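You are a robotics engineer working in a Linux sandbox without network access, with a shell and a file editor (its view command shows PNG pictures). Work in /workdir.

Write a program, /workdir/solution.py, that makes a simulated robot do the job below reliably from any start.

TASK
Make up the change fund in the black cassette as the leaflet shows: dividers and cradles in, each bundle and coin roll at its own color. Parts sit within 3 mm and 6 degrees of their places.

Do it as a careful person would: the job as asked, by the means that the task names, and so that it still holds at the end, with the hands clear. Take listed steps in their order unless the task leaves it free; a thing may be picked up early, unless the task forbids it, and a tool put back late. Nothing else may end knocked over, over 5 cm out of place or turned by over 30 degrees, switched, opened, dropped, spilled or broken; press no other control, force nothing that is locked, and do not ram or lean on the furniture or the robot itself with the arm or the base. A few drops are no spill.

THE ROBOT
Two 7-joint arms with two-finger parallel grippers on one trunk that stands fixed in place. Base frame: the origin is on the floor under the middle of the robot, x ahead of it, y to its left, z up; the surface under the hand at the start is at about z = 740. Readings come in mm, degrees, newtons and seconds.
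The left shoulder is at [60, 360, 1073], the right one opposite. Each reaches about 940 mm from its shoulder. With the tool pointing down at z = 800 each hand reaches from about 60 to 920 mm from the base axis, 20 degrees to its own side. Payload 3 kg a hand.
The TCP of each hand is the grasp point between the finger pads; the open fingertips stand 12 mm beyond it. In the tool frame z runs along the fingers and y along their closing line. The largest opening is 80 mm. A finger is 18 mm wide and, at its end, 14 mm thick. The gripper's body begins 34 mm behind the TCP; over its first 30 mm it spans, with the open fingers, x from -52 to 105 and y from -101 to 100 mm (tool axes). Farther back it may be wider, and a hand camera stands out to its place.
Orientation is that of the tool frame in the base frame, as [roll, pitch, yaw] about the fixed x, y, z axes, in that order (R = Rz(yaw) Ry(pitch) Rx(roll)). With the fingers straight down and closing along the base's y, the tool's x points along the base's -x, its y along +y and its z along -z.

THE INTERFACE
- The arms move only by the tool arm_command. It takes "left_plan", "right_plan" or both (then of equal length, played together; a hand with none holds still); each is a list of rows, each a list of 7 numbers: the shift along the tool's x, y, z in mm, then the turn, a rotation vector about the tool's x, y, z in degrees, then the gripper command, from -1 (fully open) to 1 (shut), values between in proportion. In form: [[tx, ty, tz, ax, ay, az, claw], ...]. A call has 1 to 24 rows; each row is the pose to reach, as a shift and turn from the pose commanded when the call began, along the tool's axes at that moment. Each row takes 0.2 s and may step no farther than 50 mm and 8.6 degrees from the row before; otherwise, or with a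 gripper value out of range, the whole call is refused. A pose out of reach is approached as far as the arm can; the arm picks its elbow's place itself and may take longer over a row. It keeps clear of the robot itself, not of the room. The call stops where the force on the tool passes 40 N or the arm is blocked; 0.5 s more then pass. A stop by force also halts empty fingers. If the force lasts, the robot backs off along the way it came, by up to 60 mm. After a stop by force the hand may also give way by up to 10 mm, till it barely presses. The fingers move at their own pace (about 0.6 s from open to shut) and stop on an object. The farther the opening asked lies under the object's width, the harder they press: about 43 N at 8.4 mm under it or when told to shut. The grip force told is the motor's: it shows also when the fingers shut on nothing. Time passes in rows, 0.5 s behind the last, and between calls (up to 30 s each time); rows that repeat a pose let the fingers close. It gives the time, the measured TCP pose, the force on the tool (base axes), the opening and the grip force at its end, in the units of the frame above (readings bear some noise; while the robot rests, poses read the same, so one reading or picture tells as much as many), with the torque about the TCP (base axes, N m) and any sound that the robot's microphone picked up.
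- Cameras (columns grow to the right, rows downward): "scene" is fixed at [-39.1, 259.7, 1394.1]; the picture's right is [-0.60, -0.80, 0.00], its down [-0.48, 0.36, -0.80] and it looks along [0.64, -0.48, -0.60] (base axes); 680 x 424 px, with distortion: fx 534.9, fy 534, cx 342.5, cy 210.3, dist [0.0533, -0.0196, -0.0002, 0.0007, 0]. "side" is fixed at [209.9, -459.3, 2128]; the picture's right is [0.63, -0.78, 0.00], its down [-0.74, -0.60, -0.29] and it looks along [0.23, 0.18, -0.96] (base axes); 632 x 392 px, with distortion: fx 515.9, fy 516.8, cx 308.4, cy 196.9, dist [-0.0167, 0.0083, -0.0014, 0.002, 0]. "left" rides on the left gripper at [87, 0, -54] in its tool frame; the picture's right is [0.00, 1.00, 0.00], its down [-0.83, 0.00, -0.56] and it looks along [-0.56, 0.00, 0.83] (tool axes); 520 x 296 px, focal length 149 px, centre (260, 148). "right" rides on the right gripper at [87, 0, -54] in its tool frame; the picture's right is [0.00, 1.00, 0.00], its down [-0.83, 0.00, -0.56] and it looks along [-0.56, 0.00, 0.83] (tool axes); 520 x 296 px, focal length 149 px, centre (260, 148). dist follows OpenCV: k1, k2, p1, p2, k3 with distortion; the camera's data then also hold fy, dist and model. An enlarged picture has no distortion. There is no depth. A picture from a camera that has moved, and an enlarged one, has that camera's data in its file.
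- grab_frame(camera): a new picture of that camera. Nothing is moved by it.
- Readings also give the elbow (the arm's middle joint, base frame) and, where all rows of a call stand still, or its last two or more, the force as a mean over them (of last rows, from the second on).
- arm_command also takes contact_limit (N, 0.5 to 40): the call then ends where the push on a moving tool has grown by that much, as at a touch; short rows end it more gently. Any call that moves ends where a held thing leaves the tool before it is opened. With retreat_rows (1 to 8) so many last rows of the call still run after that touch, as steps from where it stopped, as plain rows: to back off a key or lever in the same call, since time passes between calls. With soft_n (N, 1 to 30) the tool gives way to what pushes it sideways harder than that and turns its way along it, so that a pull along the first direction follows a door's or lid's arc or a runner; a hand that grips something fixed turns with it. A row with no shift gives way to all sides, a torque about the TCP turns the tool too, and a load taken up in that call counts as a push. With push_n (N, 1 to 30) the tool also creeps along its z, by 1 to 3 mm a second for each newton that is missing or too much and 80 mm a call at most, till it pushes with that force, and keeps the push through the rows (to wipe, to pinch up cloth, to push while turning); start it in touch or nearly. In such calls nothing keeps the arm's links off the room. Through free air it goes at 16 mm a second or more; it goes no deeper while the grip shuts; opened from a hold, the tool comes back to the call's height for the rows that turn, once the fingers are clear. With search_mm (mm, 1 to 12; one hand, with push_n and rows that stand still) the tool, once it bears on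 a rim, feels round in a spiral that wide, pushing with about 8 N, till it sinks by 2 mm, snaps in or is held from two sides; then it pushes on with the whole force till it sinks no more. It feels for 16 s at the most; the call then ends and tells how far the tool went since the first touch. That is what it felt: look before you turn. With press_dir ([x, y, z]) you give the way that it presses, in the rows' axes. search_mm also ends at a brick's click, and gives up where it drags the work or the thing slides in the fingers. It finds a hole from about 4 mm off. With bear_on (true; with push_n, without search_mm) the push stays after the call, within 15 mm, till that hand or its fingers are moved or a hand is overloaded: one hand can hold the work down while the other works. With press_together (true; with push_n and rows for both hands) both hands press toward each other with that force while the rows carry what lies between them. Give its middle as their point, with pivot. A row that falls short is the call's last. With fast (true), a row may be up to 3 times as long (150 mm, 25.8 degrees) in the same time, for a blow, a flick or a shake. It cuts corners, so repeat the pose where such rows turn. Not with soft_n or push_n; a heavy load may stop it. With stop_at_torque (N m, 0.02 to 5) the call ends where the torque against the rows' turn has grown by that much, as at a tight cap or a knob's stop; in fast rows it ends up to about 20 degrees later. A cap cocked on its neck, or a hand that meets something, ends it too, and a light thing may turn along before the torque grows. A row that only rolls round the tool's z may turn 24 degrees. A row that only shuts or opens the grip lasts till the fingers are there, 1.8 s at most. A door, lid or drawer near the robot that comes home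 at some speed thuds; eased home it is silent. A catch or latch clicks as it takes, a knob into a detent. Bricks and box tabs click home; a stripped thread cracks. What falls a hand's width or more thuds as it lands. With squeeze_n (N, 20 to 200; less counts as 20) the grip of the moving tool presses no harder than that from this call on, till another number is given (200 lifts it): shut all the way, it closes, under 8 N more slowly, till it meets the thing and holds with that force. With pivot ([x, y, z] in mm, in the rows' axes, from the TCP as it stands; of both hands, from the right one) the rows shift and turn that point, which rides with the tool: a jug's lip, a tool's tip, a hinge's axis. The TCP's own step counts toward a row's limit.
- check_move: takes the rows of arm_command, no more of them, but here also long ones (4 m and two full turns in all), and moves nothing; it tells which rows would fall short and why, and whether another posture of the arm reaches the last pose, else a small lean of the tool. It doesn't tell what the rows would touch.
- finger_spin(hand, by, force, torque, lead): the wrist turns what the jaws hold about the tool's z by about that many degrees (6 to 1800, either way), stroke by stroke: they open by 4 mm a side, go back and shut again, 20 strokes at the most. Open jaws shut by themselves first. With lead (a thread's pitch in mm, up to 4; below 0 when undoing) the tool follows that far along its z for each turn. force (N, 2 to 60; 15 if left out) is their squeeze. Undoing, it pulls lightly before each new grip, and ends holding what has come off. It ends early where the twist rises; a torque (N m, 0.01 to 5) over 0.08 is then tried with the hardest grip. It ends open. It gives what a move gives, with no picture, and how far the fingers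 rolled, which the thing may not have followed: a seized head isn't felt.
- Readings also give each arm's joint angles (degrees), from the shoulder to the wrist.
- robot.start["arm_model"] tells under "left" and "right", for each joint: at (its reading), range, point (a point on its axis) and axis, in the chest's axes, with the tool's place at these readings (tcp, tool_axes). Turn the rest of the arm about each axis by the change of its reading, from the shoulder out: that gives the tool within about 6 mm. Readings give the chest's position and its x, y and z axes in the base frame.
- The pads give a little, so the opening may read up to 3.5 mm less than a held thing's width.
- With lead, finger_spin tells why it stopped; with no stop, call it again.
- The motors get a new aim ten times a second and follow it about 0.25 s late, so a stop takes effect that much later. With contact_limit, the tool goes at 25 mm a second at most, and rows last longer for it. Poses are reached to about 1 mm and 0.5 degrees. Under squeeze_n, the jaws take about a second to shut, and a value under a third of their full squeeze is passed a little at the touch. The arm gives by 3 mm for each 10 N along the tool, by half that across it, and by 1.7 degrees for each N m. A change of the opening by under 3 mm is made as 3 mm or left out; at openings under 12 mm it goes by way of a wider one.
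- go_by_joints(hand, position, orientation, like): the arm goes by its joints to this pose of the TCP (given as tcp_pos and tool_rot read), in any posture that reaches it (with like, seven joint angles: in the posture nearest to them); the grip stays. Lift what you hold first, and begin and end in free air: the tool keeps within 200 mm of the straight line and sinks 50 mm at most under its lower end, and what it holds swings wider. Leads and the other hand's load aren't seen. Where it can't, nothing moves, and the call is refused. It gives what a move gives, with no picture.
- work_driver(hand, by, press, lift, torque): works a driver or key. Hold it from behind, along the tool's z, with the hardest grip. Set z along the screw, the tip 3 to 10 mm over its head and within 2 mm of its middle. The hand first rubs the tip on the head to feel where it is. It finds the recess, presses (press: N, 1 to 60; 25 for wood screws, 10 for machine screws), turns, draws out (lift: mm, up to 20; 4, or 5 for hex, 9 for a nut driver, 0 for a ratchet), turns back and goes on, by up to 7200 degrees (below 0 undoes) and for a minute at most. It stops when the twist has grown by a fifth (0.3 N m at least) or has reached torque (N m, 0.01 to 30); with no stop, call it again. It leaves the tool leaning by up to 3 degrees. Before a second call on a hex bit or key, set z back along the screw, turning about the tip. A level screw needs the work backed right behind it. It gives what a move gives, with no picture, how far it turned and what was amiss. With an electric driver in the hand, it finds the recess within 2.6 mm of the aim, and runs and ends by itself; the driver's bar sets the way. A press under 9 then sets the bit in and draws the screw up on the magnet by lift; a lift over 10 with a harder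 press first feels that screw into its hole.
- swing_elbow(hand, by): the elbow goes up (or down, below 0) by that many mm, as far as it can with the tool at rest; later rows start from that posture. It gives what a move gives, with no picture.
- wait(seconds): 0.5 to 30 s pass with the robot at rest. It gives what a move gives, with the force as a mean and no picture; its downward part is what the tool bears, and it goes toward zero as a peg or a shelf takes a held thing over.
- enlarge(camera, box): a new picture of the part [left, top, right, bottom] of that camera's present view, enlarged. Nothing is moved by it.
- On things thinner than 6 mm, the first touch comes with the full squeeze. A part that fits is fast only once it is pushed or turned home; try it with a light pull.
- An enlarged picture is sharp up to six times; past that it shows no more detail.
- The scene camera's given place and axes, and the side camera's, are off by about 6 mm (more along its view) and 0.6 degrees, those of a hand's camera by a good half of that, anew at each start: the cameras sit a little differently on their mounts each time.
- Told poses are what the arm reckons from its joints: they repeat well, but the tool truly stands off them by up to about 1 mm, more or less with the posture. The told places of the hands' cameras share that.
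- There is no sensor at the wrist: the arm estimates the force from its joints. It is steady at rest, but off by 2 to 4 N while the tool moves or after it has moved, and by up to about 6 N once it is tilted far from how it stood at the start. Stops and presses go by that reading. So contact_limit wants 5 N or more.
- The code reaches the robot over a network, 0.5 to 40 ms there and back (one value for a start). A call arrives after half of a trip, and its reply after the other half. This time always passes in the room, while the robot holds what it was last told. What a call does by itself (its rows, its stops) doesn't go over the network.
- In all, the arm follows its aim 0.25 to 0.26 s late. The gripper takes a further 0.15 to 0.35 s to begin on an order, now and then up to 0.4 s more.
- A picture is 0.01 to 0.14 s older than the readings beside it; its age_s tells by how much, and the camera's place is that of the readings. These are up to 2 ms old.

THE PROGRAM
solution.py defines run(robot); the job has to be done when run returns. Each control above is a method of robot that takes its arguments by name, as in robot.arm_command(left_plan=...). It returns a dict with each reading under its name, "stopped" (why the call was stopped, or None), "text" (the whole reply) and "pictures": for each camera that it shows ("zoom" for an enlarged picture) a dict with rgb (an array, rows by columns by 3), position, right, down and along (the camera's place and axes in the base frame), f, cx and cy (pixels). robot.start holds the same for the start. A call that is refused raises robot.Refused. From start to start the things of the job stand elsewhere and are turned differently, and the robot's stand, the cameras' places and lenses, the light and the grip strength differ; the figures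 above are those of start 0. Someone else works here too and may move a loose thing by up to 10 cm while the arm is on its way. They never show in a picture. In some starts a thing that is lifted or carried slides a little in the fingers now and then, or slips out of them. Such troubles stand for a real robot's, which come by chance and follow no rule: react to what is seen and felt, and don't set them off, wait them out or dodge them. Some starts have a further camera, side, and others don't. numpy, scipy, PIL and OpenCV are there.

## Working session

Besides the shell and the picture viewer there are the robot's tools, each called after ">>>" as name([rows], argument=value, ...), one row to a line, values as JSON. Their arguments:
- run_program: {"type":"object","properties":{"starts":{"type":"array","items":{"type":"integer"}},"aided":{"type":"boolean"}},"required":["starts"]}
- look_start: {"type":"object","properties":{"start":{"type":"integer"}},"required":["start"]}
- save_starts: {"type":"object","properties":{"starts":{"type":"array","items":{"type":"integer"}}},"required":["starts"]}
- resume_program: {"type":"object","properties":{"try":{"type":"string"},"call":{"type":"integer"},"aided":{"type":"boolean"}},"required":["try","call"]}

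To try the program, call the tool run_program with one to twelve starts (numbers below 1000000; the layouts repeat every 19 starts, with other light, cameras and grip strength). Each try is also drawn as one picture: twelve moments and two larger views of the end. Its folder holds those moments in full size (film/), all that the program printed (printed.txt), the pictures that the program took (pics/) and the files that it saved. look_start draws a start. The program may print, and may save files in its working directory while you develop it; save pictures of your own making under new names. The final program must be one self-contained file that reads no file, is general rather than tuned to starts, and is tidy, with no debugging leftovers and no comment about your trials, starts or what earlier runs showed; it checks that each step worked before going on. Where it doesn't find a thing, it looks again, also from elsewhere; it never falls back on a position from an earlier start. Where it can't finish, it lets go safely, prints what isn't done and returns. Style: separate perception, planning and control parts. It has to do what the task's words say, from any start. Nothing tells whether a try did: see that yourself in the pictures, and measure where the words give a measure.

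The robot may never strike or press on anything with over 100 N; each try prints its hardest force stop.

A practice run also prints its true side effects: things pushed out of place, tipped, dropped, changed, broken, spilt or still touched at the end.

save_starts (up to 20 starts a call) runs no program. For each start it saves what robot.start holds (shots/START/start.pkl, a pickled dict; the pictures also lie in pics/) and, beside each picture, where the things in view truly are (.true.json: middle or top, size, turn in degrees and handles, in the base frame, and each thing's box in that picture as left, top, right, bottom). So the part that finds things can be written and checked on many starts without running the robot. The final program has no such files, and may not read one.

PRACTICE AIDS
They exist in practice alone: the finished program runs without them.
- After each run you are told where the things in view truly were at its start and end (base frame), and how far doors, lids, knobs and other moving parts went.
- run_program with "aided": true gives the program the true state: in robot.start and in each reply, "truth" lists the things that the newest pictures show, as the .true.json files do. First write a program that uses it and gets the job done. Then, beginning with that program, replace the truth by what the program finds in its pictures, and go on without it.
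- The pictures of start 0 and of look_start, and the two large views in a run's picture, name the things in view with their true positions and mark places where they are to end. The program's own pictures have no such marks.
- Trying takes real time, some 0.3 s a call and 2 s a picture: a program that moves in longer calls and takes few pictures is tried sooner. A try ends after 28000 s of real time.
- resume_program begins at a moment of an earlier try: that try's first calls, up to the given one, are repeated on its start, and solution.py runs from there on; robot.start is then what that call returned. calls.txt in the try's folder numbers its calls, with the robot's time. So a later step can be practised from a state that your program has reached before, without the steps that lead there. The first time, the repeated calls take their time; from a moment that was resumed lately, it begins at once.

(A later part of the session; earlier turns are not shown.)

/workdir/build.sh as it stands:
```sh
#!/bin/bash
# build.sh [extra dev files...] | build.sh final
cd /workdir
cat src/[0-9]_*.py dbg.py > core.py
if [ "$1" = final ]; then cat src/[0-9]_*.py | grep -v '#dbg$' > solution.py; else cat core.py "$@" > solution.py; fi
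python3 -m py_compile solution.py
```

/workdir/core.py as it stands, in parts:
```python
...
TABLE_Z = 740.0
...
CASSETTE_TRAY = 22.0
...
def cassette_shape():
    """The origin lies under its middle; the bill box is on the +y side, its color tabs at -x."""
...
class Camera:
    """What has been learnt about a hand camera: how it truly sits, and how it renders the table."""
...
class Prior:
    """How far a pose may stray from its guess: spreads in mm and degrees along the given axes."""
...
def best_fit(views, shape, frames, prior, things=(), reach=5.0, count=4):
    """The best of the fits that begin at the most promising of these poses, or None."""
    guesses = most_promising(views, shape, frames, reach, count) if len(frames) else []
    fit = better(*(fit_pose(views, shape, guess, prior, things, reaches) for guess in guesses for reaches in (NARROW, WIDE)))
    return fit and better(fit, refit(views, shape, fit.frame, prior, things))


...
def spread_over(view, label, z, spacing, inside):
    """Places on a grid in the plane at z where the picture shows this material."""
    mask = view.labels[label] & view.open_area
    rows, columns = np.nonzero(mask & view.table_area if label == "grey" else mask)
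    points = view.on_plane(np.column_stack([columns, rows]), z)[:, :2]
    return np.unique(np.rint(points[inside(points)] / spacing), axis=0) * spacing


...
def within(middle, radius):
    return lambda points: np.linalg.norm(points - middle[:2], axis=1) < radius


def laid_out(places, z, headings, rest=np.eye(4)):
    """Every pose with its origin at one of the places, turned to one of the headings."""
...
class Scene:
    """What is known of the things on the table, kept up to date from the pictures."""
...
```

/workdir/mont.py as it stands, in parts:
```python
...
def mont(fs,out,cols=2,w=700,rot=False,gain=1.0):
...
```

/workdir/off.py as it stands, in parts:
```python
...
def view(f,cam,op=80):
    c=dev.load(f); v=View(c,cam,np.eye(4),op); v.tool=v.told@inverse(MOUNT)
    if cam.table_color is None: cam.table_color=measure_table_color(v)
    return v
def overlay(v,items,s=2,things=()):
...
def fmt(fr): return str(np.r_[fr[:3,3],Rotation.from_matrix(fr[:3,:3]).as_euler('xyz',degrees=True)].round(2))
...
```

```bash
cd /workdir && cat src/4_planning.py src/5_control.py
```

```text
# ======================================================================================
# Planning
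# ======================================================================================

POINTING_DOWN = pose(turn=180 * Y)
WRIST_REACH, WRIST_OFFSET, HAND_LENGTH = 719.0, 88.0, 207.0
TWIST_RANGE = (-105.0, 150.0)
TRAVEL_ROOM = 22.0
STRAY = 100.0  # how far a loose part may have been moved since it was seen
AMPLE = 4.0    # more room than this around the fingers is no better


@dataclass
class Handling:
    """How a kind of part is taken and put in."""
    side: str          # the arm that is asked first
    depth: float       # how far the fingertips reach below its top; below 0, how far they stay over its bottom
    offsets: tuple     # where along it the fingers may take it
    entry: float       # how deep it sinks into its seat
    play: float        # how far off it may be as it enters


HANDLING = {"divider": Handling("left", 13.0, (0, -20, 20), 34.0, 0.6),
            "bundle": Handling("left", 16.0, (0, -20, 20), 44.0, 1.0),
            "cradle": Handling("right", 14.0, (27, -27), 10.0, 0.8),
            "roll": Handling("right", -2.0, (0, -4, 4), 11.5, 0.7)}


@dataclass
class Grasp:
    grip: np.ndarray   # the hand's pose in the part
    width: float
    opening: float     # on the way to the part
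    turn: float        # which way round the part goes into its place


def hand_pose(position, yaw=0.0, lean=0.0):
    """The fingers down, the camera on the robot's side at yaw 0; a lean points the fingers ahead."""
    return pose(position, Z * yaw) @ pose(turn=-lean * Y) @ POINTING_DOWN


def spare_reach(arm, hand):
    """How much farther the arm could stretch with its hand in this pose."""
    axis = hand[:3, 2]
    span = hand[:3, 3] - HAND_LENGTH * axis - arm.shoulder
    along = span @ axis
    return WRIST_REACH - np.hypot(np.linalg.norm(span - along * axis) - WRIST_OFFSET, along)


def bearing(arm, hand):
    return heading(hand[:3, 3] - arm.shoulder)


def twist(arm, hand):
    """The hand's yaw against the direction in which the arm reaches, as the wrist has to turn for it."""
    return wrapped(heading(hand[:3, 1]) - 90 - bearing(arm, hand) - 45) + 45


def can_reach(arm, hand):
    return spare_reach(arm, hand) > 12 and TWIST_RANGE[0] < twist(arm, hand) < TWIST_RANGE[1]


def within_reach(arm, hand):
    """The pose, drawn toward the shoulder as far as the arm needs it."""
    inward = unit((arm.shoulder - hand[:3, 3]) * (1, 1, 0))
    steps = (shifted(hand, inward * distance) for distance in range(0, 400, 5))
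    return next((step for step in steps if spare_reach(arm, step) > 20), hand)


def camera_station(arm, eye, yaw=0.0, lean=0.0):
    """The pose of the hand that brings its camera to this place, or as near as the arm reaches."""
    hand = hand_pose((0, 0, 0), yaw, lean)
    return within_reach(arm, shifted(hand, np.asarray(eye) - transform(hand, arm.mount[:3, 3])))


def sweep(arm, start, end, step, turn_step):
    """Poses on the straight line to end, easing in and out, turning the way that the wrist can."""
    turn = bearing(arm, end) + twist(arm, end) - bearing(arm, start) - twist(arm, start)
    unturned = nudged(end, np.append(np.zeros(5), -turn))
    span = offset(start, unturned)
    rows = max(np.linalg.norm(span[:3]) / step, (np.linalg.norm(span[3:]) + abs(turn)) / turn_step, 0.1)
    shares = np.arange(1, np.ceil(1.3 * rows) + 1) / np.ceil(1.3 * rows)
    shares -= 0.3 * np.sin(2 * np.pi * shares) / (2 * np.pi)
    return [nudged(between(start, unturned, share), np.append(np.zeros(5), turn * share)) for share in shares]


def clearance(points, things):
    """The least distance of the points to the table and to these things."""
    gap = points[:, 2].min() - TABLE_Z
    for thing in things:
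        local = transform(inverse(thing.frame), points)
        near = local[box_distance(local, thing.shape.bounds) < gap]
        if len(near):
            gap = min(gap, box_distance(near, thing.shape.boxes).min())
    return gap


def hand_points(opening):
    return np.vstack([finger_points(opening), HAND_BODY_POINTS])


class Airspace:
    """Where an arm, with what it holds, may travel."""

    def __init__(self, scene, arm, opening=None):
        self.arm = arm
        self.things = scene.things(without=arm.load)
        self.loose = [part for part in scene.loose_parts() if part is not arm.load]
        self.bulk = hand_points(max(arm.opening, arm.asked_opening) if opening is None else opening)
        if arm.load is not None:
            self.bulk = np.vstack([self.bulk, transform(inverse(arm.grip), arm.load.shape.surface)])

    def is_free(self, hand):
        points = transform(hand, self.bulk)
        for part in self.loose:
            near = np.linalg.norm(points[:, :2] - part.position[:2], axis=1) < part.shape.size[0] / 2 + STRAY
            if (points[near, 2] < part.corners[:, 2].max() + TRAVEL_ROOM).any():
                return False
        return clearance(points, self.things) >= TRAVEL_ROOM

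    def over(self, hand):
        """The lowest free pose at or over this one."""
        heights = (raised(hand, height) for height in range(0, 250, 5))
        return next((higher for higher in heights if self.is_free(higher)), raised(hand, 250))

    def route(self, goal):
        """Corners of the way to the goal: up, across as low as is free, and down."""
        ends = self.over(self.arm.aim), self.over(goal)
        for level in np.arange(min(end[2, 3] for end in ends), TABLE_Z + 380, 10):
            first, second = (at_height(end, max(level, end[2, 3])) for end in ends)
            if all(self.is_free(hand) for hand in sweep(self.arm, first, second, 25, 12)):
                break
        return [first, second, goal]


def grips_of(shape):
    """The poses in which a hand may hold an upright part, each with what speaks against it."""
    handling = HANDLING[shape.kind]
    tips = shape.size[2] / 2 - handling.depth if handling.depth > 0 else -shape.size[2] / 2 - handling.depth
    for yaw, lean, x in itertools.product((0, 180), (0, 7, 14, 21, 28, -7, -14, -21, -28), handling.offsets):
        height = tips + FINGERTIP * np.cos(np.radians(lean)) + 9 * abs(np.sin(np.radians(lean)))
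        grip = pose(turn=Z * yaw) @ hand_pose((x, 0, height), 0, lean)
        yield grip, 0.15 * abs(lean) + 0.3 * handling.offsets.index(x)


def best_opening(hand, width, things):
    """The opening that leaves the fingers most room on both sides, and that room."""
    rooms = {width + 2 * gap: min(gap, clearance(transform(hand, finger_points(width + 2 * gap)), things) + 0.5)
             for gap in (8, 6, 4.5, 3, 2, 1.5)}
    opening = max(rooms, key=rooms.get)
    return opening, rooms[opening]


def plan_grasp(scene, arm, part):
    """The grasp with most room for the hand where the part is and where it goes; None if there is none."""
    things, width = scene.things(without=part), part.shape.size[1]
    best, best_score = None, -np.inf
    for grip, cost in sorted(grips_of(part.shape), key=lambda entry: entry[1]):
        taking = part.frame @ grip
        if 2 * AMPLE - cost <= best_score or not (can_reach(arm, taking) and can_reach(arm, raised(taking, 70))):
            continue
        opening, room = best_opening(taking, width, things)
        room = min(room, clearance(transform(taking, HAND_BODY_POINTS), things) / 3, AMPLE)
        for turn in (0, 180):
            putting = scene.place_of(part, turn) @ grip
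            if room < 0 or not (can_reach(arm, putting) and can_reach(arm, raised(putting, 90))):
                continue
            room_there = min(clearance(transform(putting, finger_points(width)), things),
                             clearance(transform(putting, HAND_BODY_POINTS), things) / 3, AMPLE)
            score = room + room_there - cost - 0.02 * (abs(twist(arm, taking)) + abs(twist(arm, putting)))
            if room_there >= 0 and score > best_score:
                best, best_score = Grasp(grip, width, opening, turn), score
    return best


# ======================================================================================
# Control
# ======================================================================================

MAX_ROWS = 24
MAX_OPENING = 80.0
PAD_GIVE = 4.5


class Setback(Exception):
    """A step did not work; the part has to be tried afresh."""


class Dropped(Setback):
    """The part has left the fingers."""


class Arm:
    """One arm with its gripper and camera."""

    def __init__(self, robot, side):
        self.robot, self.side = robot, side
        self.camera = Camera()
        self.sign = 1 if side == "left" else -1
        chest = pose_from_axes(robot.start["chest position"], np.array(robot.start["chest axes"]).T)
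        self.shoulder = transform(chest, robot.start["arm_model"][side]["point"][0])
        self.load, self.grip, self.grip_width = None, None, 0.0
        self.read(robot.start)
        self.aim = self.tool
        self.asked_opening = self.opening
        self.lens = robot.start["pictures"][side]
        self.mount = inverse(self.tool) @ self.view_of(self.lens).told

    def read(self, reply):
        turn = Rotation.from_euler("xyz", reply[f"{self.side}_tool_rot"], degrees=True)
        self.tool = pose(reply[f"{self.side}_tcp_pos"], turn.as_rotvec(degrees=True))
        self.opening = reply[f"{self.side}_opening"]
        self.force = np.array(reply[f"{self.side}_wrist_force"])
        log.time = reply["t"]  #dbg

    def check_load(self, stopped=None):
        if self.load is not None and self.opening < self.grip_width - 3:
            part, self.load = self.load, None
            part.frame = self.tool @ inverse(self.grip)
            raise Dropped(f"the {part} slipped out of the fingers")

    # ---- Moving ----

    def follow(self, poses, **options):
        """Goes through the poses, one to a row; gives the reason if the arm was stopped."""
        claw = float(np.clip(1 - 2 * self.asked_opening / MAX_OPENING, -1, 1))
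        for first in range(0, len(poses), MAX_ROWS):
            batch = poses[first:first + MAX_ROWS]
            rows = [[*map(float, offset(self.aim, target)), claw] for target in batch]
            reply = self.robot.arm_command(**{f"{self.side}_plan": rows}, **options)
            self.read(reply)
            miss = offset(batch[-1], self.tool)
            stopped = reply["stopped"] or (np.linalg.norm(miss[:3]) > 5 or np.linalg.norm(miss[3:]) > 3) and "fell short"
            self.aim = self.tool if stopped else between(batch[-1], self.tool, 0.0 if options else 0.2)
            if stopped: log("    stop:", stopped[:150], "miss", miss, "F", self.force, "op", self.opening)  #dbg
            self.check_load(stopped)
            if stopped:
                return stopped
        return None

    def move(self, *corners, step=45.0, **options):
        """Goes straight from corner to corner, by at most step mm a row."""
        poses = [self.aim]
        for corner in corners:
            if np.abs(offset(poses[-1], corner)).max() > 0.02:
                poses += sweep(self, poses[-1], corner, step, 8.3)
        return self.follow(poses[1:], **options)

    def settle(self, target, lever, tolerance):
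        """Corrects the pose till points a lever's length along the tool's x lie within the tolerance."""
        for _ in range(6):
            miss = departure(self.tool, target)
            ends = transform(self.tool, [X * lever, -X * lever]) - transform(target, [X * lever, -X * lever])
            log("    settle", miss, np.abs(ends[:, :2]).max().round(2))  #dbg
            if np.abs(ends[:, :2]).max() < tolerance and np.abs(miss[3:]).max() < 0.7:
                break
            self.follow([nudged(self.aim, -0.5 * miss)])
        self.aim = shifted(target, Z * miss[2])

    def sink(self, z, force, step):
        """Lowers the hand to this height or till it meets the force; tells whether it met it."""
        count = max(1, int(np.ceil((self.aim[2, 3] - z) / step)))
        heights = np.linspace(self.aim[2, 3], z, count + 1)[1:]
        return self.follow([at_height(self.aim, height) for height in heights], contact_limit=force) is not None

    def rest(self):
        self.read(self.robot.wait(seconds=0.5))
        self.check_load()

    # ---- Gripping ----

    def set_opening(self, opening):
        self.asked_opening = opening
        self.follow([self.aim])
        log("    opening", opening, self.opening, self.force)  #dbg

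    def take(self, part, width):
        """Shuts the fingers; tells whether they have met the part."""
        self.set_opening(0.0)
        if not width - PAD_GIVE < self.opening < width + 2:
            return False
        self.load, self.grip, self.grip_width = part, inverse(part.frame) @ self.tool, self.opening
        return True

    def let_go(self, opening):
        self.load.frame, self.load = self.tool @ inverse(self.grip), None
        self.set_opening(opening)

    # ---- Looking ----

    def view_of(self, picture):
        log.pictures += 1  #dbg
        return View(picture, self.camera, self.tool, self.opening)

    def look(self, points=None):
        """A picture, enlarged to these points if any are given."""
        self.rest()
        if points is None:
            return self.view_of(self.robot.grab_frame(camera=self.side)["pictures"][self.side])
        size = np.array(self.lens["rgb"].shape[1::-1], float)
        placed = transform(inverse(self.tool @ self.mount @ self.camera.mount_error), points)
        pixels = [self.lens["cx"], self.lens["cy"]] + self.lens["f"] * placed[:, :2] / np.maximum(placed[:, 2:], 1)
        low, high = np.clip(pixels.min(0) - 6, 0, size), np.clip(pixels.max(0) + 6, 0, size)
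        half = size / 2 * np.clip(((high - low) / size).max(), 0.2, 1)
        middle = np.clip((low + high) / 2, half, size - half)
        window = [float(edge) for edge in (*(middle - half), *(middle + half))]
        return self.view_of(self.robot.enlarge(camera=self.side, box=window)["pictures"]["zoom"])
```

```bash
cd /workdir && cat src/6_job.py x2.py dbg.py off.py t2.py
```

```text
# ======================================================================================
# The job
# ======================================================================================

# Where the left hand's camera goes, with the hand's yaw and lean; the right hand's are mirrored.
FIRST_STATIONS = (((480, 0, 1080), -20, -8), ((480, 260, 1080), 0, -8), ((450, 520, 1080), 10, -8))
# The same, counted from the cassette.
CALIBRATION_STATIONS = (((-140, 20, 250), 0, 8), ((-70, 140, 200), -55, 0),
                        ((-40, 20, 230), -15, -22), ((-120, -30, 190), 20, 0))
SURVEY_STATIONS = (((-110, 290, 330), 0, -10), ((-20, 240, 260), -15, -5), ((-200, 430, 300), 10, -12),
                   ((-250, 120, 280), -10, -15), ((60, 440, 280), 0, -5), ((-100, 20, 300), -20, -10))
ATTEMPTS = 5


class Job:
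    def __init__(self, robot):
        self.scene = Scene()
        self.arms = {side: Arm(robot, side) for side in ("left", "right")}

    # ---- Getting about ----

    def rise(self, arm):
        if arm.move(Airspace(self.scene, arm).over(arm.aim), step=20):
            raise Setback(f"the {arm.side} arm was stopped as it rose")

    def travel(self, arm, goal, opening=None):
        self.rise(arm)
        arm.asked_opening = arm.asked_opening if opening is None else opening
        if arm.move(*Airspace(self.scene, arm).route(goal)):
            raise Setback(f"the {arm.side} arm was stopped on its way")

    def hover(self, arm, hand, opening=None):
        self.travel(arm, Airspace(self.scene, arm, opening).over(hand), opening)

    def park(self, arm):
        rest = hand_pose((430, 540 * arm.sign, TABLE_Z + 260))
        if np.linalg.norm(offset(arm.tool, rest)) > 5:
            self.travel(arm, rest)

    def call_up(self, side):
        """The arm of this side, with the other one out of its way."""
        for arm in self.arms.values():
            if arm.side != side:
                self.park(arm)
        return self.arms[side]

    def look_from(self, arm, station, origin=np.zeros(3), points=None):
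        (x, y, z), yaw, lean = station
        self.travel(arm, camera_station(arm, origin + (x, y * arm.sign, z), yaw * arm.sign, lean), MAX_OPENING)
        view = arm.look(points)
        if arm.camera.table_color is None:
            arm.camera.table_color = measure_table_color(view)
        return view

    # ---- Getting to know the table ----

    def find_cassette(self):
        for station, side in itertools.product(FIRST_STATIONS, self.arms):
            self.scene.cassette.frame = self.scene.locate_cassette(self.look_from(self.call_up(side), station), on_table)
            if self.scene.cassette.frame is not None:
                return side
        raise Setback("the cassette was not found")

    def calibrate(self, arm):
        """Learns on the cassette how the arm's camera sits, and reads the cassette's colors."""
        scene, cassette, views, seen_at = self.scene, self.scene.cassette, [], []
        for station in 2 * CALIBRATION_STATIONS:
            view = self.look_from(arm, station, cassette.position, cassette.corners if views else None)
            frame = scene.locate_cassette(view, within(cassette.position, 40 if views else 140))
            if frame is not None:
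                views.append(view)
                seen_at.append(frame)
                scene.move_cassette(frame)
            if len(views) == len(CALIBRATION_STATIONS):
                break
        else:
            raise Setback(f"the {arm.side} hand's camera did not make out the cassette")
        scene.move_cassette(calibrate(views, cassette.shape, seen_at))
        log("calibrated", departure(scene.cassette.frame, np.eye(4)), offset(np.eye(4), arm.camera.mount_error))  #dbg
        if not scene.parts and not scene.read_plan(views):
            raise Setback("the colors of the cassette could not be read")
        if scene.leaflet.frame is None:
            scene.find_leaflet(views[:1])

    def survey(self, arm, parts, first_time=False):
        """Looks from one station after another till all these parts are found."""
        for station in SURVEY_STATIONS:
            missing = [part for part in parts if part.frame is None]
            if not missing:
                break
            view = self.look_from(arm, station, self.scene.cassette.position)
            for part in sorted(missing, key=lambda part: -part.shape.size[2]):
                if self.scene.find(part, view) and first_time:
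                    self.scene.infer_rack()

    # ---- One part ----

    def pick(self, arm, part):
        scene = self.scene
        for _ in range(4):
            self.survey(arm, [part])
            if part.frame is None:
                raise Setback(f"the {part} was not found")
            grasp = plan_grasp(scene, arm, part)
            if grasp is None:
                raise Setback(f"there is no room to take the {part}")
            log(" grasp", grasp.grip[:3, 3], offset(POINTING_DOWN, grasp.grip)[3:], grasp.opening, grasp.turn)  #dbg
            self.hover(arm, part.frame @ grasp.grip, grasp.opening)
            expected = part.frame
            if not scene.track(part, arm.look()):
                part.frame = None
            elif separation(part.shape, part.frame, expected) < 6:
                break
        else:
            raise Setback(f"the {part} did not keep still")
        target = part.frame @ grasp.grip
        reach_in = part.corners[:, 2].max() - transform(target, finger_points(grasp.opening))[:, 2].min()
        approach = raised(target, reach_in + 4)
        arm.move(approach)
        arm.settle(approach, 10, 0.9)
        blocked_on_way = arm.sink(target[2, 3], 8, 4) and arm.tool[2, 3] > target[2, 3] + 3
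        if blocked_on_way or not arm.take(part, grasp.width):
            arm.set_opening(grasp.opening)
            raise Setback(f"the fingers missed the {part}")
        return grasp

    def put(self, arm, part, grasp):
        scene, entry = self.scene, HANDLING[part.shape.kind].entry
        for attempt in range(4):
            self.hover(arm, scene.place_of(part, grasp.turn) @ arm.grip)
            view = arm.look()
            grip = scene.track_in_hand(part, view, arm.grip)
            arm.grip = arm.grip if grip is None else grip
            scene.refit_cassette(view, scene.things(without=scene.cassette))
            target = scene.place_of(part, grasp.turn) @ arm.grip
            approach = raised(target, entry + 3)
            arm.move(at_height(target, arm.aim[2, 3]), approach)
            arm.settle(approach, part.shape.size[0] / 2, HANDLING[part.shape.kind].play)
            before = arm.force  #dbg
            arm.sink(target[2, 3] - 3, 10, 2.5)
            log("  sunk", departure(arm.tool, target), arm.force - before)  #dbg
            if arm.tool[2, 3] < target[2, 3] + 3.5:
                break
        else:
            raise Setback(f"the {part} did not go in")
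        opening, _ = best_opening(arm.tool, grasp.width, scene.things(without=part))
        arm.let_go(min(opening, grasp.width + 6))

    def inspect(self, arm, part):
        self.rise(arm)
        view = arm.look()
        self.scene.refit_cassette(view, self.scene.things(without=self.scene.cassette))
        if not self.scene.track(part, view):
            part.frame = None
        log(" result", part, self.scene.misplacement(part))  #dbg

    def install(self, part):
        arm = self.call_up(HANDLING[part.shape.kind].side)
        log("==", part)  #dbg
        for _ in range(ATTEMPTS):
            try:
                self.put(arm, part, self.pick(arm, part))
                self.inspect(arm, part)
                if self.scene.is_in_place(part):
                    part.seated = True
                    return
            except Dropped as setback:
                print(setback)
                log("DROP at", part.position)  #dbg
                part.frame = None

    def run(self):
        first = self.find_cassette()
        for side in sorted(self.arms, key=lambda side: side != first):
            arm = self.call_up(side)
            self.calibrate(arm)
            self.survey(arm, [part for part in self.scene.parts if HANDLING[part.shape.kind].side == side], True)
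        for part in self.scene.parts:
            self.install(part)
        for arm in self.arms.values():
            self.park(arm)


def run(robot):
    try:
        Job(robot).run()
    except Setback as setback:
        print(setback)


def run(robot):
    job=Job(robot); scene=job.scene; ev=[]
    first = job.find_cassette()
    for side in sorted(job.arms, key=lambda side: side != first):
        arm = job.call_up(side); job.calibrate(arm)
        job.survey(arm, [part for part in scene.parts if HANDLING[part.shape.kind].side == side], True)
    P=scene.parts
    for part in P[3:11]+P[:3]+P[11:]:
        arm=job.call_up(HANDLING[part.shape.kind].side); log('==',part)
        try:
            g=job.pick(arm,part); p0=arm.tool[:3,3]
            job.put(arm,part,g); job.inspect(arm,part); part.seated=scene.is_in_place(part)
            ev.append(f'{part}: {np.array(scene.misplacement(part))}')
        except Setback as e:
            ev.append(f'{part}: {e} {arm.tool[:3,3]-p0 if isinstance(e,Dropped) else ""} t={log.time}')
            if arm.load is not None: break
            job.rise(arm); arm.look()
    print('\n'.join(ev))


import pickle as _pickle
np.set_printoptions(precision=2, suppress=True, linewidth=220, legacy='1.25')
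def log(*a):
    print(f"{log.time:6.1f}", *[round(float(x), 2) if isinstance(x, float) else x for x in a])
log.time = 0
log.pictures = -2
log.recording = True
def _describe(t):
    return dict(kind=t.shape.kind, color=t.shape.color, size=t.shape.size, frame=t.frame, place=t.place, seated=t.seated)
def record(tag, view, scene, part=None, grip=None):
    if not log.recording: return
    with open('cases.pkl', 'ab') as f:
        _pickle.dump(dict(tag=tag, t=log.time, picture=log.pictures, told=view.told, tool=view.tool, opening=view.opening,
                          mount_error=view.camera.mount_error, table=view.camera.table_color, grip=grip,
                          part=None if part is None else scene.parts.index(part), parts=[_describe(p) for p in scene.parts],
                          fixed=[_describe(t) for t in (scene.cassette, scene.leaflet, scene.rack)]), f)
from core import *
import dev, json, time, glob, os, pickle
from mont import mont
np.set_printoptions(precision=2,suppress=True,linewidth=200)
MOUNT=pose_from_axes([86.5,0,-53.5],np.array([[0,1,0],[-.829,0,-.5592],[-.5592,0,.829]]).T)
def view(f,cam,op=80):
    c=dev.load(f); v=View(c,cam,np.eye(4),op); v.tool=v.told@inverse(MOUNT)
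    if cam.table_color is None: cam.table_color=measure_table_color(v)
    return v
def overlay(v,items,s=2,things=()):
    im=(255*(np.clip(v.rgb[:,:,::-1],0,255)/255.)**.75); im[~v.open_area]*=.7
    im=cv2.resize(im.astype(np.uint8),None,fx=s,fy=s,interpolation=cv2.INTER_CUBIC)
    for sh,fr in items:
        eye=transform(inverse(fr),v.eye); ok=sh.edges.facing(eye)
        if sh.kind!='roll': ok&=~blocked(sh.edges.points,eye,sh.boxes,-.6)
        P=transform(fr,sh.edges.points[ok]); P=P[~hidden_by(things,P,v.eye)]
        for u,w in (v.project(P)+.5)*s:
            if 1<u<im.shape[1]-1 and 1<w<im.shape[0]-1: im[int(w-.5):int(w-.5)+2,int(u-.5):int(u-.5)+2]=(0,255,255) if sh.color not in('yellow','orange') else (255,255,0)
    return im
def fmt(fr): return str(np.r_[fr[:3,3],Rotation.from_matrix(fr[:3,:3]).as_euler('xyz',degrees=True)].round(2))
log.recording=False
_shapes={}
def shape_of(d):
    k=(d['kind'],d['color'],round(d['size'][1]))
    if k not in _shapes:
        _shapes[k]=rack_shape(round(d['size'][1]/38)) if k[0]=='rack' else globals()[k[0]+'_shape'](*([k[1]] if k[1] else []))
    return _shapes[k]
def cases(run):
    pics=[f for f in sorted(glob.glob(f'runs/{run}/pics/*.png'),key=lambda f:int(f.split('/')[-1].split('_')[0])) if '/000_' not in f]
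    with open(glob.glob(f'runs/{run}/**/cases.pkl',recursive=True)[0],'rb') as f:
        while True:
            try: c=pickle.load(f)
            except EOFError: return
            c['file']=pics[c['picture']-1]; yield c
def revive(c):
    v=View(dev.load(c['file']),Camera(c['table'],c['mount_error']),c['tool'],c['opening'])
    assert np.abs(v.told-c['told']).max()<.2,c['file']
    sc=Scene(); mk=lambda d:Thing(shape_of(d),d['frame'],d['place'],d['seated'])
    sc.cassette,sc.leaflet,sc.rack=map(mk,c['fixed']); sc.parts=[mk(d) for d in c['parts']]
    return v,sc,(None if c['part'] is None else sc.parts[c['part']])
from off import *
cs=cassette_shape()
for run,C0 in (('011_start0',(625,-230,740)),('011_start1',(625,-30,740)),('011_start4',(675,-80,740))):
  F=sorted(glob.glob(f'runs/{run}/pics/*.png')); F=[f for f in F if '/000_' not in f]
  z=[i for i,f in enumerate(F) if 'zoom' in f]
  for i in (z[0],z[3]):
    cam=Camera(); V=[view(f,cam) for f in F[i-1:i+3]]; sc=Scene(); t=time.time()
    seen=[sc.locate_cassette(v,within(np.array(C0),40)) for v in V]
    C1=calibrate(V,cs,seen); print(fmt(C1),offset(np.eye(4),cam.mount_error),round(time.time()-t,1))
  sc.cassette.frame=pose(C0)
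  cam=Camera(); cam.table_color=measure_table_color(view(F[z[0]-1],cam))
  v=view(F[z[2]+1],cam)
  sc.parts=[Thing(bundle_shape(c),place=pose()) for c in('red','blue','yellow','purple')]+[Thing(divider_shape(),place=pose()) for _ in range(3)]
  for p in sc.parts:
        if sc.find(p,v): sc.infer_rack()
  cam=Camera(); cam.table_color=measure_table_color(view(F[z[3]-1],cam)); v=view(F[z[5]+1],cam)
  sc.parts=[Thing(f(c),place=pose()) for f in (cradle_shape,roll_shape) for c in ROLL_SIZES]
  for p in sc.parts: sc.find(p,v)
```

```bash
cd /workdir && sed -n 300,345p src/3_perception.py && cat src/0_head.py dev.py mont.py && ls runs
```

```text
    by_point = scale[:, None] * np.column_stack([matches.normals, -sideways])
    by_base = by_point @ view.frame[:3, :3].T
    by_thing = np.hstack([by_base, np.radians(np.cross(arms, by_base))])
    by_camera = -np.hstack([by_point, np.radians(np.cross(placed, by_point))])
    return misses, by_thing, by_camera, scale


def robust_weights(misses, scale, reach):
    return 1 / (1 + (misses / np.maximum(0.35 * reach * scale, 0.35)) ** 2)


def nudged(frame, step):
    """The pose shifted and turned about its own origin, along the base axes."""
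    result = pose(turn=step[3:6]) @ frame
    result[:3, 3] = frame[:3, 3] + step[:3]
    return result


def departure(frame, guess):
    return np.concatenate([frame[:3, 3] - guess[:3, 3], rotation_vector(frame[:3, :3] @ guess[:3, :3].T)])


def edge_support(shape, found, frame, halo):
    """The share of the visible edges that the pictures bear out; the short ones across count as much as the long."""
    lengthwise = np.abs(shape.edges.directions[:, 0]) > 0.9
    hits, tried = np.zeros(2), np.zeros(2)
    for matches in found:
        misses, _, _, scale = edge_residuals(matches, frame)
        close = np.abs(misses + halo * matches.outward) < np.maximum(0.4 * scale, 0.7)
        hits += np.bincount(lengthwise[matches.found[close]], minlength=2)
        tried += np.bincount(lengthwise[matches.visible], minlength=2)
    return float(np.mean(hits / np.maximum(tried, (12, 25))))


def fit_pose(views, shape, guess, prior, things=(), reaches=WIDE):
    """Moves the guess till the shape's edges lie on those of the pictures."""
    axes = np.eye(7)
    axes[:6, :6] = np.kron(np.eye(2), prior.axes)
    stiffness = axes @ np.diag(1 / np.square((*prior.spread, 0.35))) @ axes.T
    frame, halo = guess, 0.0  # the halo is how many pixels wider than it is the outline shows
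    for reach in reaches:
        found = [match_edges(view, shape, frame, reach, things) for view in views]
        for _ in range(2):
            normal, pull = stiffness.copy(), stiffness @ np.append(departure(frame, guess), halo)
            for matches in found:
                misses, slopes, _, scale = edge_residuals(matches, frame)
"""Makes up the change fund: dividers, cradles, coin rolls and bill bundles go into the cassette.

The file has five parts: geometry, models of the things, perception, planning and control,
followed by the job that ties them together. Lengths are in mm, angles in degrees, and
poses are 4 x 4 matrices in the robot's base frame unless their name says otherwise.
"""
import itertools
from dataclasses import dataclass, field
from functools import cached_property

import cv2
import numpy as np
from scipy.spatial.transform import Rotation

import cv2,json,numpy as np,glob
def load(f):
    c=json.load(open(f[:-4]+'.json'))
    for k in('position','right','down','along'): c[k]=np.array(c[k])
    c['rgb']=cv2.imread(f)[:,:,::-1].copy(); return c
def ortho(c,O,ex,ey,xr,yr,s,grid=10,gain=1.3):
    xs=np.arange(xr[0],xr[1],1/s); ys=np.arange(yr[0],yr[1],1/s)
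    X,Y=np.meshgrid(xs,ys)
    P=np.array(O,float)+X[...,None]*np.array(ex,float)+Y[...,None]*np.array(ey,float)-c['position']
    z=P@c['along']; u=c['cx']+c['f']*(P@c['right'])/z; v=c['cy']+c['f']*(P@c['down'])/z
    im=cv2.remap(c['rgb'][:,:,::-1].copy(),(u-.5).astype('f'),(v-.5).astype('f'),cv2.INTER_CUBIC)
    im=(255*(im/255.)**(1/gain)).astype(np.uint8)
    if grid:
        for x in np.arange(np.ceil(xr[0]/grid)*grid,xr[1],grid):
            i=int((x-xr[0])*s); im[::4,i]=(0,255,255); cv2.putText(im,'%d'%x,(i+1,10),0,.33,(0,255,255),1)
        for y in np.arange(np.ceil(yr[0]/grid)*grid,yr[1],grid):
            i=int((y-yr[0])*s); im[i,::4]=(0,255,255); cv2.putText(im,'%d'%y,(0,i+10),0,.33,(0,255,255),1)
    return im
import cv2,sys,numpy as np
def mont(fs,out,cols=2,w=700,rot=False,gain=1.0):
    ims=[]
    for f in fs:
        im=cv2.imread(f) if isinstance(f,str) else f
        if rot: im=im[::-1,::-1]
        h=int(w*296/520)
        s=min(w/im.shape[1],h/im.shape[0])
        im=cv2.resize(im,None,fx=s,fy=s,interpolation=cv2.INTER_CUBIC)
        if gain!=1: im=(255*(im/255.)**(1/gain)).astype(np.uint8)
        c=np.zeros((h,w,3),np.uint8); c[:min(h,im.shape[0]),:min(w,im.shape[1])]=im[:h,:w]
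        if isinstance(f,str): cv2.putText(c,f.split('/')[-1],(3,12),0,.4,(255,255,0),1)
        ims.append(c)
    while len(ims)%cols: ims.append(ims[0]*0)
    cv2.imwrite(out,np.vstack([np.hstack(ims[i:i+cols]) for i in range(0,len(ims),cols)]))
if __name__=='__main__':
    mont(sys.argv[5:],sys.argv[1],int(sys.argv[2]),int(sys.argv[3]),False,float(sys.argv[4]))
002_start3
003_start3
004_start3
005_start3
007_start1
008_start3
009_start3
010_start0
011_start0
011_start1
011_start2
011_start4
```

```bash
cd /workdir && ./build.sh x2.py && ls runs/011_start1/pics | head -30 && time python3 t2.py 2>&1 | tail -60
```

```text
000_left.json
000_left.png
000_right.json
000_right.png
000_scene.json
000_scene.png
000_side.json
000_side.png
005_left.json
005_left.png
008_left.json
008_left.png
012_zoom.json
012_zoom.png
015_zoom.json
015_zoom.png
019_zoom.json
019_zoom.png
023_left.json
023_left.png
028_right.json
028_right.png
032_zoom.json
032_zoom.png
035_zoom.json
035_zoom.png
039_zoom.json
039_zoom.png
042_right.json
042_right.png
   0.0   locate cassette (0.92, 1.0, array([ 626.41, -231.25,  739.2 ,   -0.3 ,   -0.29,   -0.06]))
   0.0   locate cassette (0.87, 0.71, array([ 624.43, -231.55,  738.82,   -0.31,    0.38,   -0.04]))
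   0.0   locate cassette (0.86, 0.77, array([ 625.4 , -231.06,  738.78,   -0.31,   -0.06,    0.1 ]))
   0.0   locate cassette (0.83, 0.87, array([ 626.96, -230.28,  738.73,   -0.22,   -0.23,   -0.03]))
[ 624.85 -229.32  739.67    0.04    0.09   -0.05] [ 0.44  0.16 -1.86  0.19  0.29  0.22] 2.8
   0.0   locate cassette (0.84, 1.0, array([ 620.54, -231.07,  741.63,   -0.12,    0.84,   -0.17]))
   0.0   locate cassette (0.89, 1.0, array([ 623.96, -231.95,  741.94,   -0.39,    0.24,   -0.17]))
   0.0   locate cassette (0.89, 0.87, array([ 622.97, -230.36,  743.16,   -0.26,    0.62,   -0.05]))
   0.0   locate cassette (0.88, 0.9, array([ 620.95, -229.81,  742.38,    0.04,    0.7 ,   -0.16]))
[ 623.81 -228.69  739.44    0.11    0.21   -0.14] [ 0.96 -1.36  3.76 -0.46  0.22  0.14] 3.2
   0.0 survey red bundle (0.85, 0.69, array([549.9 , 188.56, 775.38,  -0.44,   0.49,  -0.55]))
   0.0 survey blue bundle (0.86, 0.52, array([549.07, 112.91, 776.81,   0.47,  -0.5 ,  -0.98]))
   0.0 survey yellow bundle (1.0, 0.6, array([547.88,  76.18, 777.68,   2.55,   0.17,  -0.94]))
   0.0 survey purple bundle (0.83, 0.82, array([549.31, 151.07, 776.3 ,   0.76,   0.26,  -0.68]))
   0.0 survey divider (0.78, 0.88, array([546.71, -39.29, 767.1 ,  -0.02,  -0.02,  -0.88]))
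   0.0 survey divider (0.77, 1.0, array([547.03,  36.34, 766.97,   0.07,   0.01,  -1.27]))
   0.0 survey divider (0.65, 0.99, array([546.8 ,  -0.83, 766.96,  -0.03,  -0.03,  -0.89]))
   0.0 survey red cradle (0.97, 1.0, array([ 614.89, -580.88,  754.22,    0.69,   -0.33,  -52.66]))
   0.0 survey blue cradle (0.89, 1.0, array([ 606.17, -454.5 ,  754.43,    0.41,   -0.54,  -18.26]))
   0.0 survey green cradle (0.94, 1.0, array([ 450.52, -643.24,  754.39,   -0.37,    0.09,   51.43]))
   0.0 survey orange cradle (0.78, 0.94, array([ 393.01, -413.47,  753.65,    0.06,    0.24,    1.62]))
   0.0 survey red roll (0.93, 1.0, array([ 718.61, -491.8 ,  754.69,    0.  ,    0.03,    4.02]))
   0.0 survey blue roll (0.91, 0.98, array([ 724.61, -594.44,  755.99,    0.  ,   -0.12,    3.16]))
   0.0 survey green roll (0.89, 0.92, array([ 714.97, -440.03,  754.2 ,    0.  ,   -0.03,    4.59]))
   0.0 survey orange roll (0.95, 1.0, array([ 721.77, -543.38,  757.41,    0.01,   -0.08,    3.61]))
   0.0   locate cassette (0.89, 1.0, array([629.43, -34.17, 735.62,  -0.08,  -0.12,  -0.03]))
   0.0   locate cassette (0.86, 0.89, array([624.09, -36.39, 733.72,  -0.24,   0.46,   0.04]))
   0.0   locate cassette (0.5, 0.7, array([623.29, -33.37, 739.17,   0.85,   0.9 ,   0.07]))
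   0.0   locate cassette (0.67, 0.89, array([630.07, -31.71, 736.05,   1.15,  -0.5 ,   0.26]))
Traceback (most recent call last):
  File "/workdir/t2.py", line 9, in <module>
    C1=calibrate(V,cs,seen); print(fmt(C1),offset(np.eye(4),cam.mount_error),round(time.time()-t,1))
  File "/workdir/core.py", line 786, in calibrate
    guess, found = frame, [match_edges(view, shape, own, 1.0, ()) for view, own in zip(views, seen_at)]
                           ~~~~~~~~~~~^^^^^^^^^^^^^^^^^^^^^^^^^^^
  File "/workdir/core.py", line 670, in match_edges
    edges, local = shape.edges, inverse(view.frame) @ frame
                                ~~~~~~~~~~~~~~~~~~~~^~~~~~~
ValueError: matmul: Input operand 1 does not have enough dimensions (has 0, gufunc core with signature (n?,k),(k,m?)->(n?,m?) requires 1)
real	0m17.843s
user	0m17.544s
sys	0m0.444s
```

```bash
cd /workdir && cat > t3.py <<'E'
from off import *
cs=cassette_shape()
run,C0='011_start1',(625,-30,740)
F=sorted(glob.glob(f'runs/{run}/pics/*.png')); F=[f for f in F if '/000_' not in f]
z=[i for i,f in enumerate(F) if 'zoom' in f]
i=z[0]
cam=Camera(); V=[view(f,cam) for f in F[i-1:i+3]]; sc=Scene()
ims=[]
for v in V:
    places = spread_over(v, "dark", TABLE_Z + CASSETTE_TRAY, 8, within(np.array(C0),40))
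    frames = laid_out(places, TABLE_Z, np.arange(0, 360, 5))
    fit = best_fit([v], cs, frames, Prior((15, 15, 6, 0.7, 0.7, 10)), (), reach=10)
    print(fit.support,fit.color,fmt(fit.frame))
    ims.append(overlay(v,[(cs,fit.frame)],2))
mont(ims,'v/a.png',2,900)
E
python3 t3.py
```

```text
0.8876392338375856 1.0 [629.43 -34.17 735.62  -0.08  -0.12  -0.03]
0.8621672742279387 0.8942498412128631 [624.09 -36.39 733.72  -0.24   0.46   0.03]
0.5037431527693244 0.6984470766416471 [623.29 -33.37 739.17   0.85   0.9    0.07]
0.6650203078774507 0.890037128285857 [630.07 -31.71 736.05   1.14  -0.5    0.25]
```

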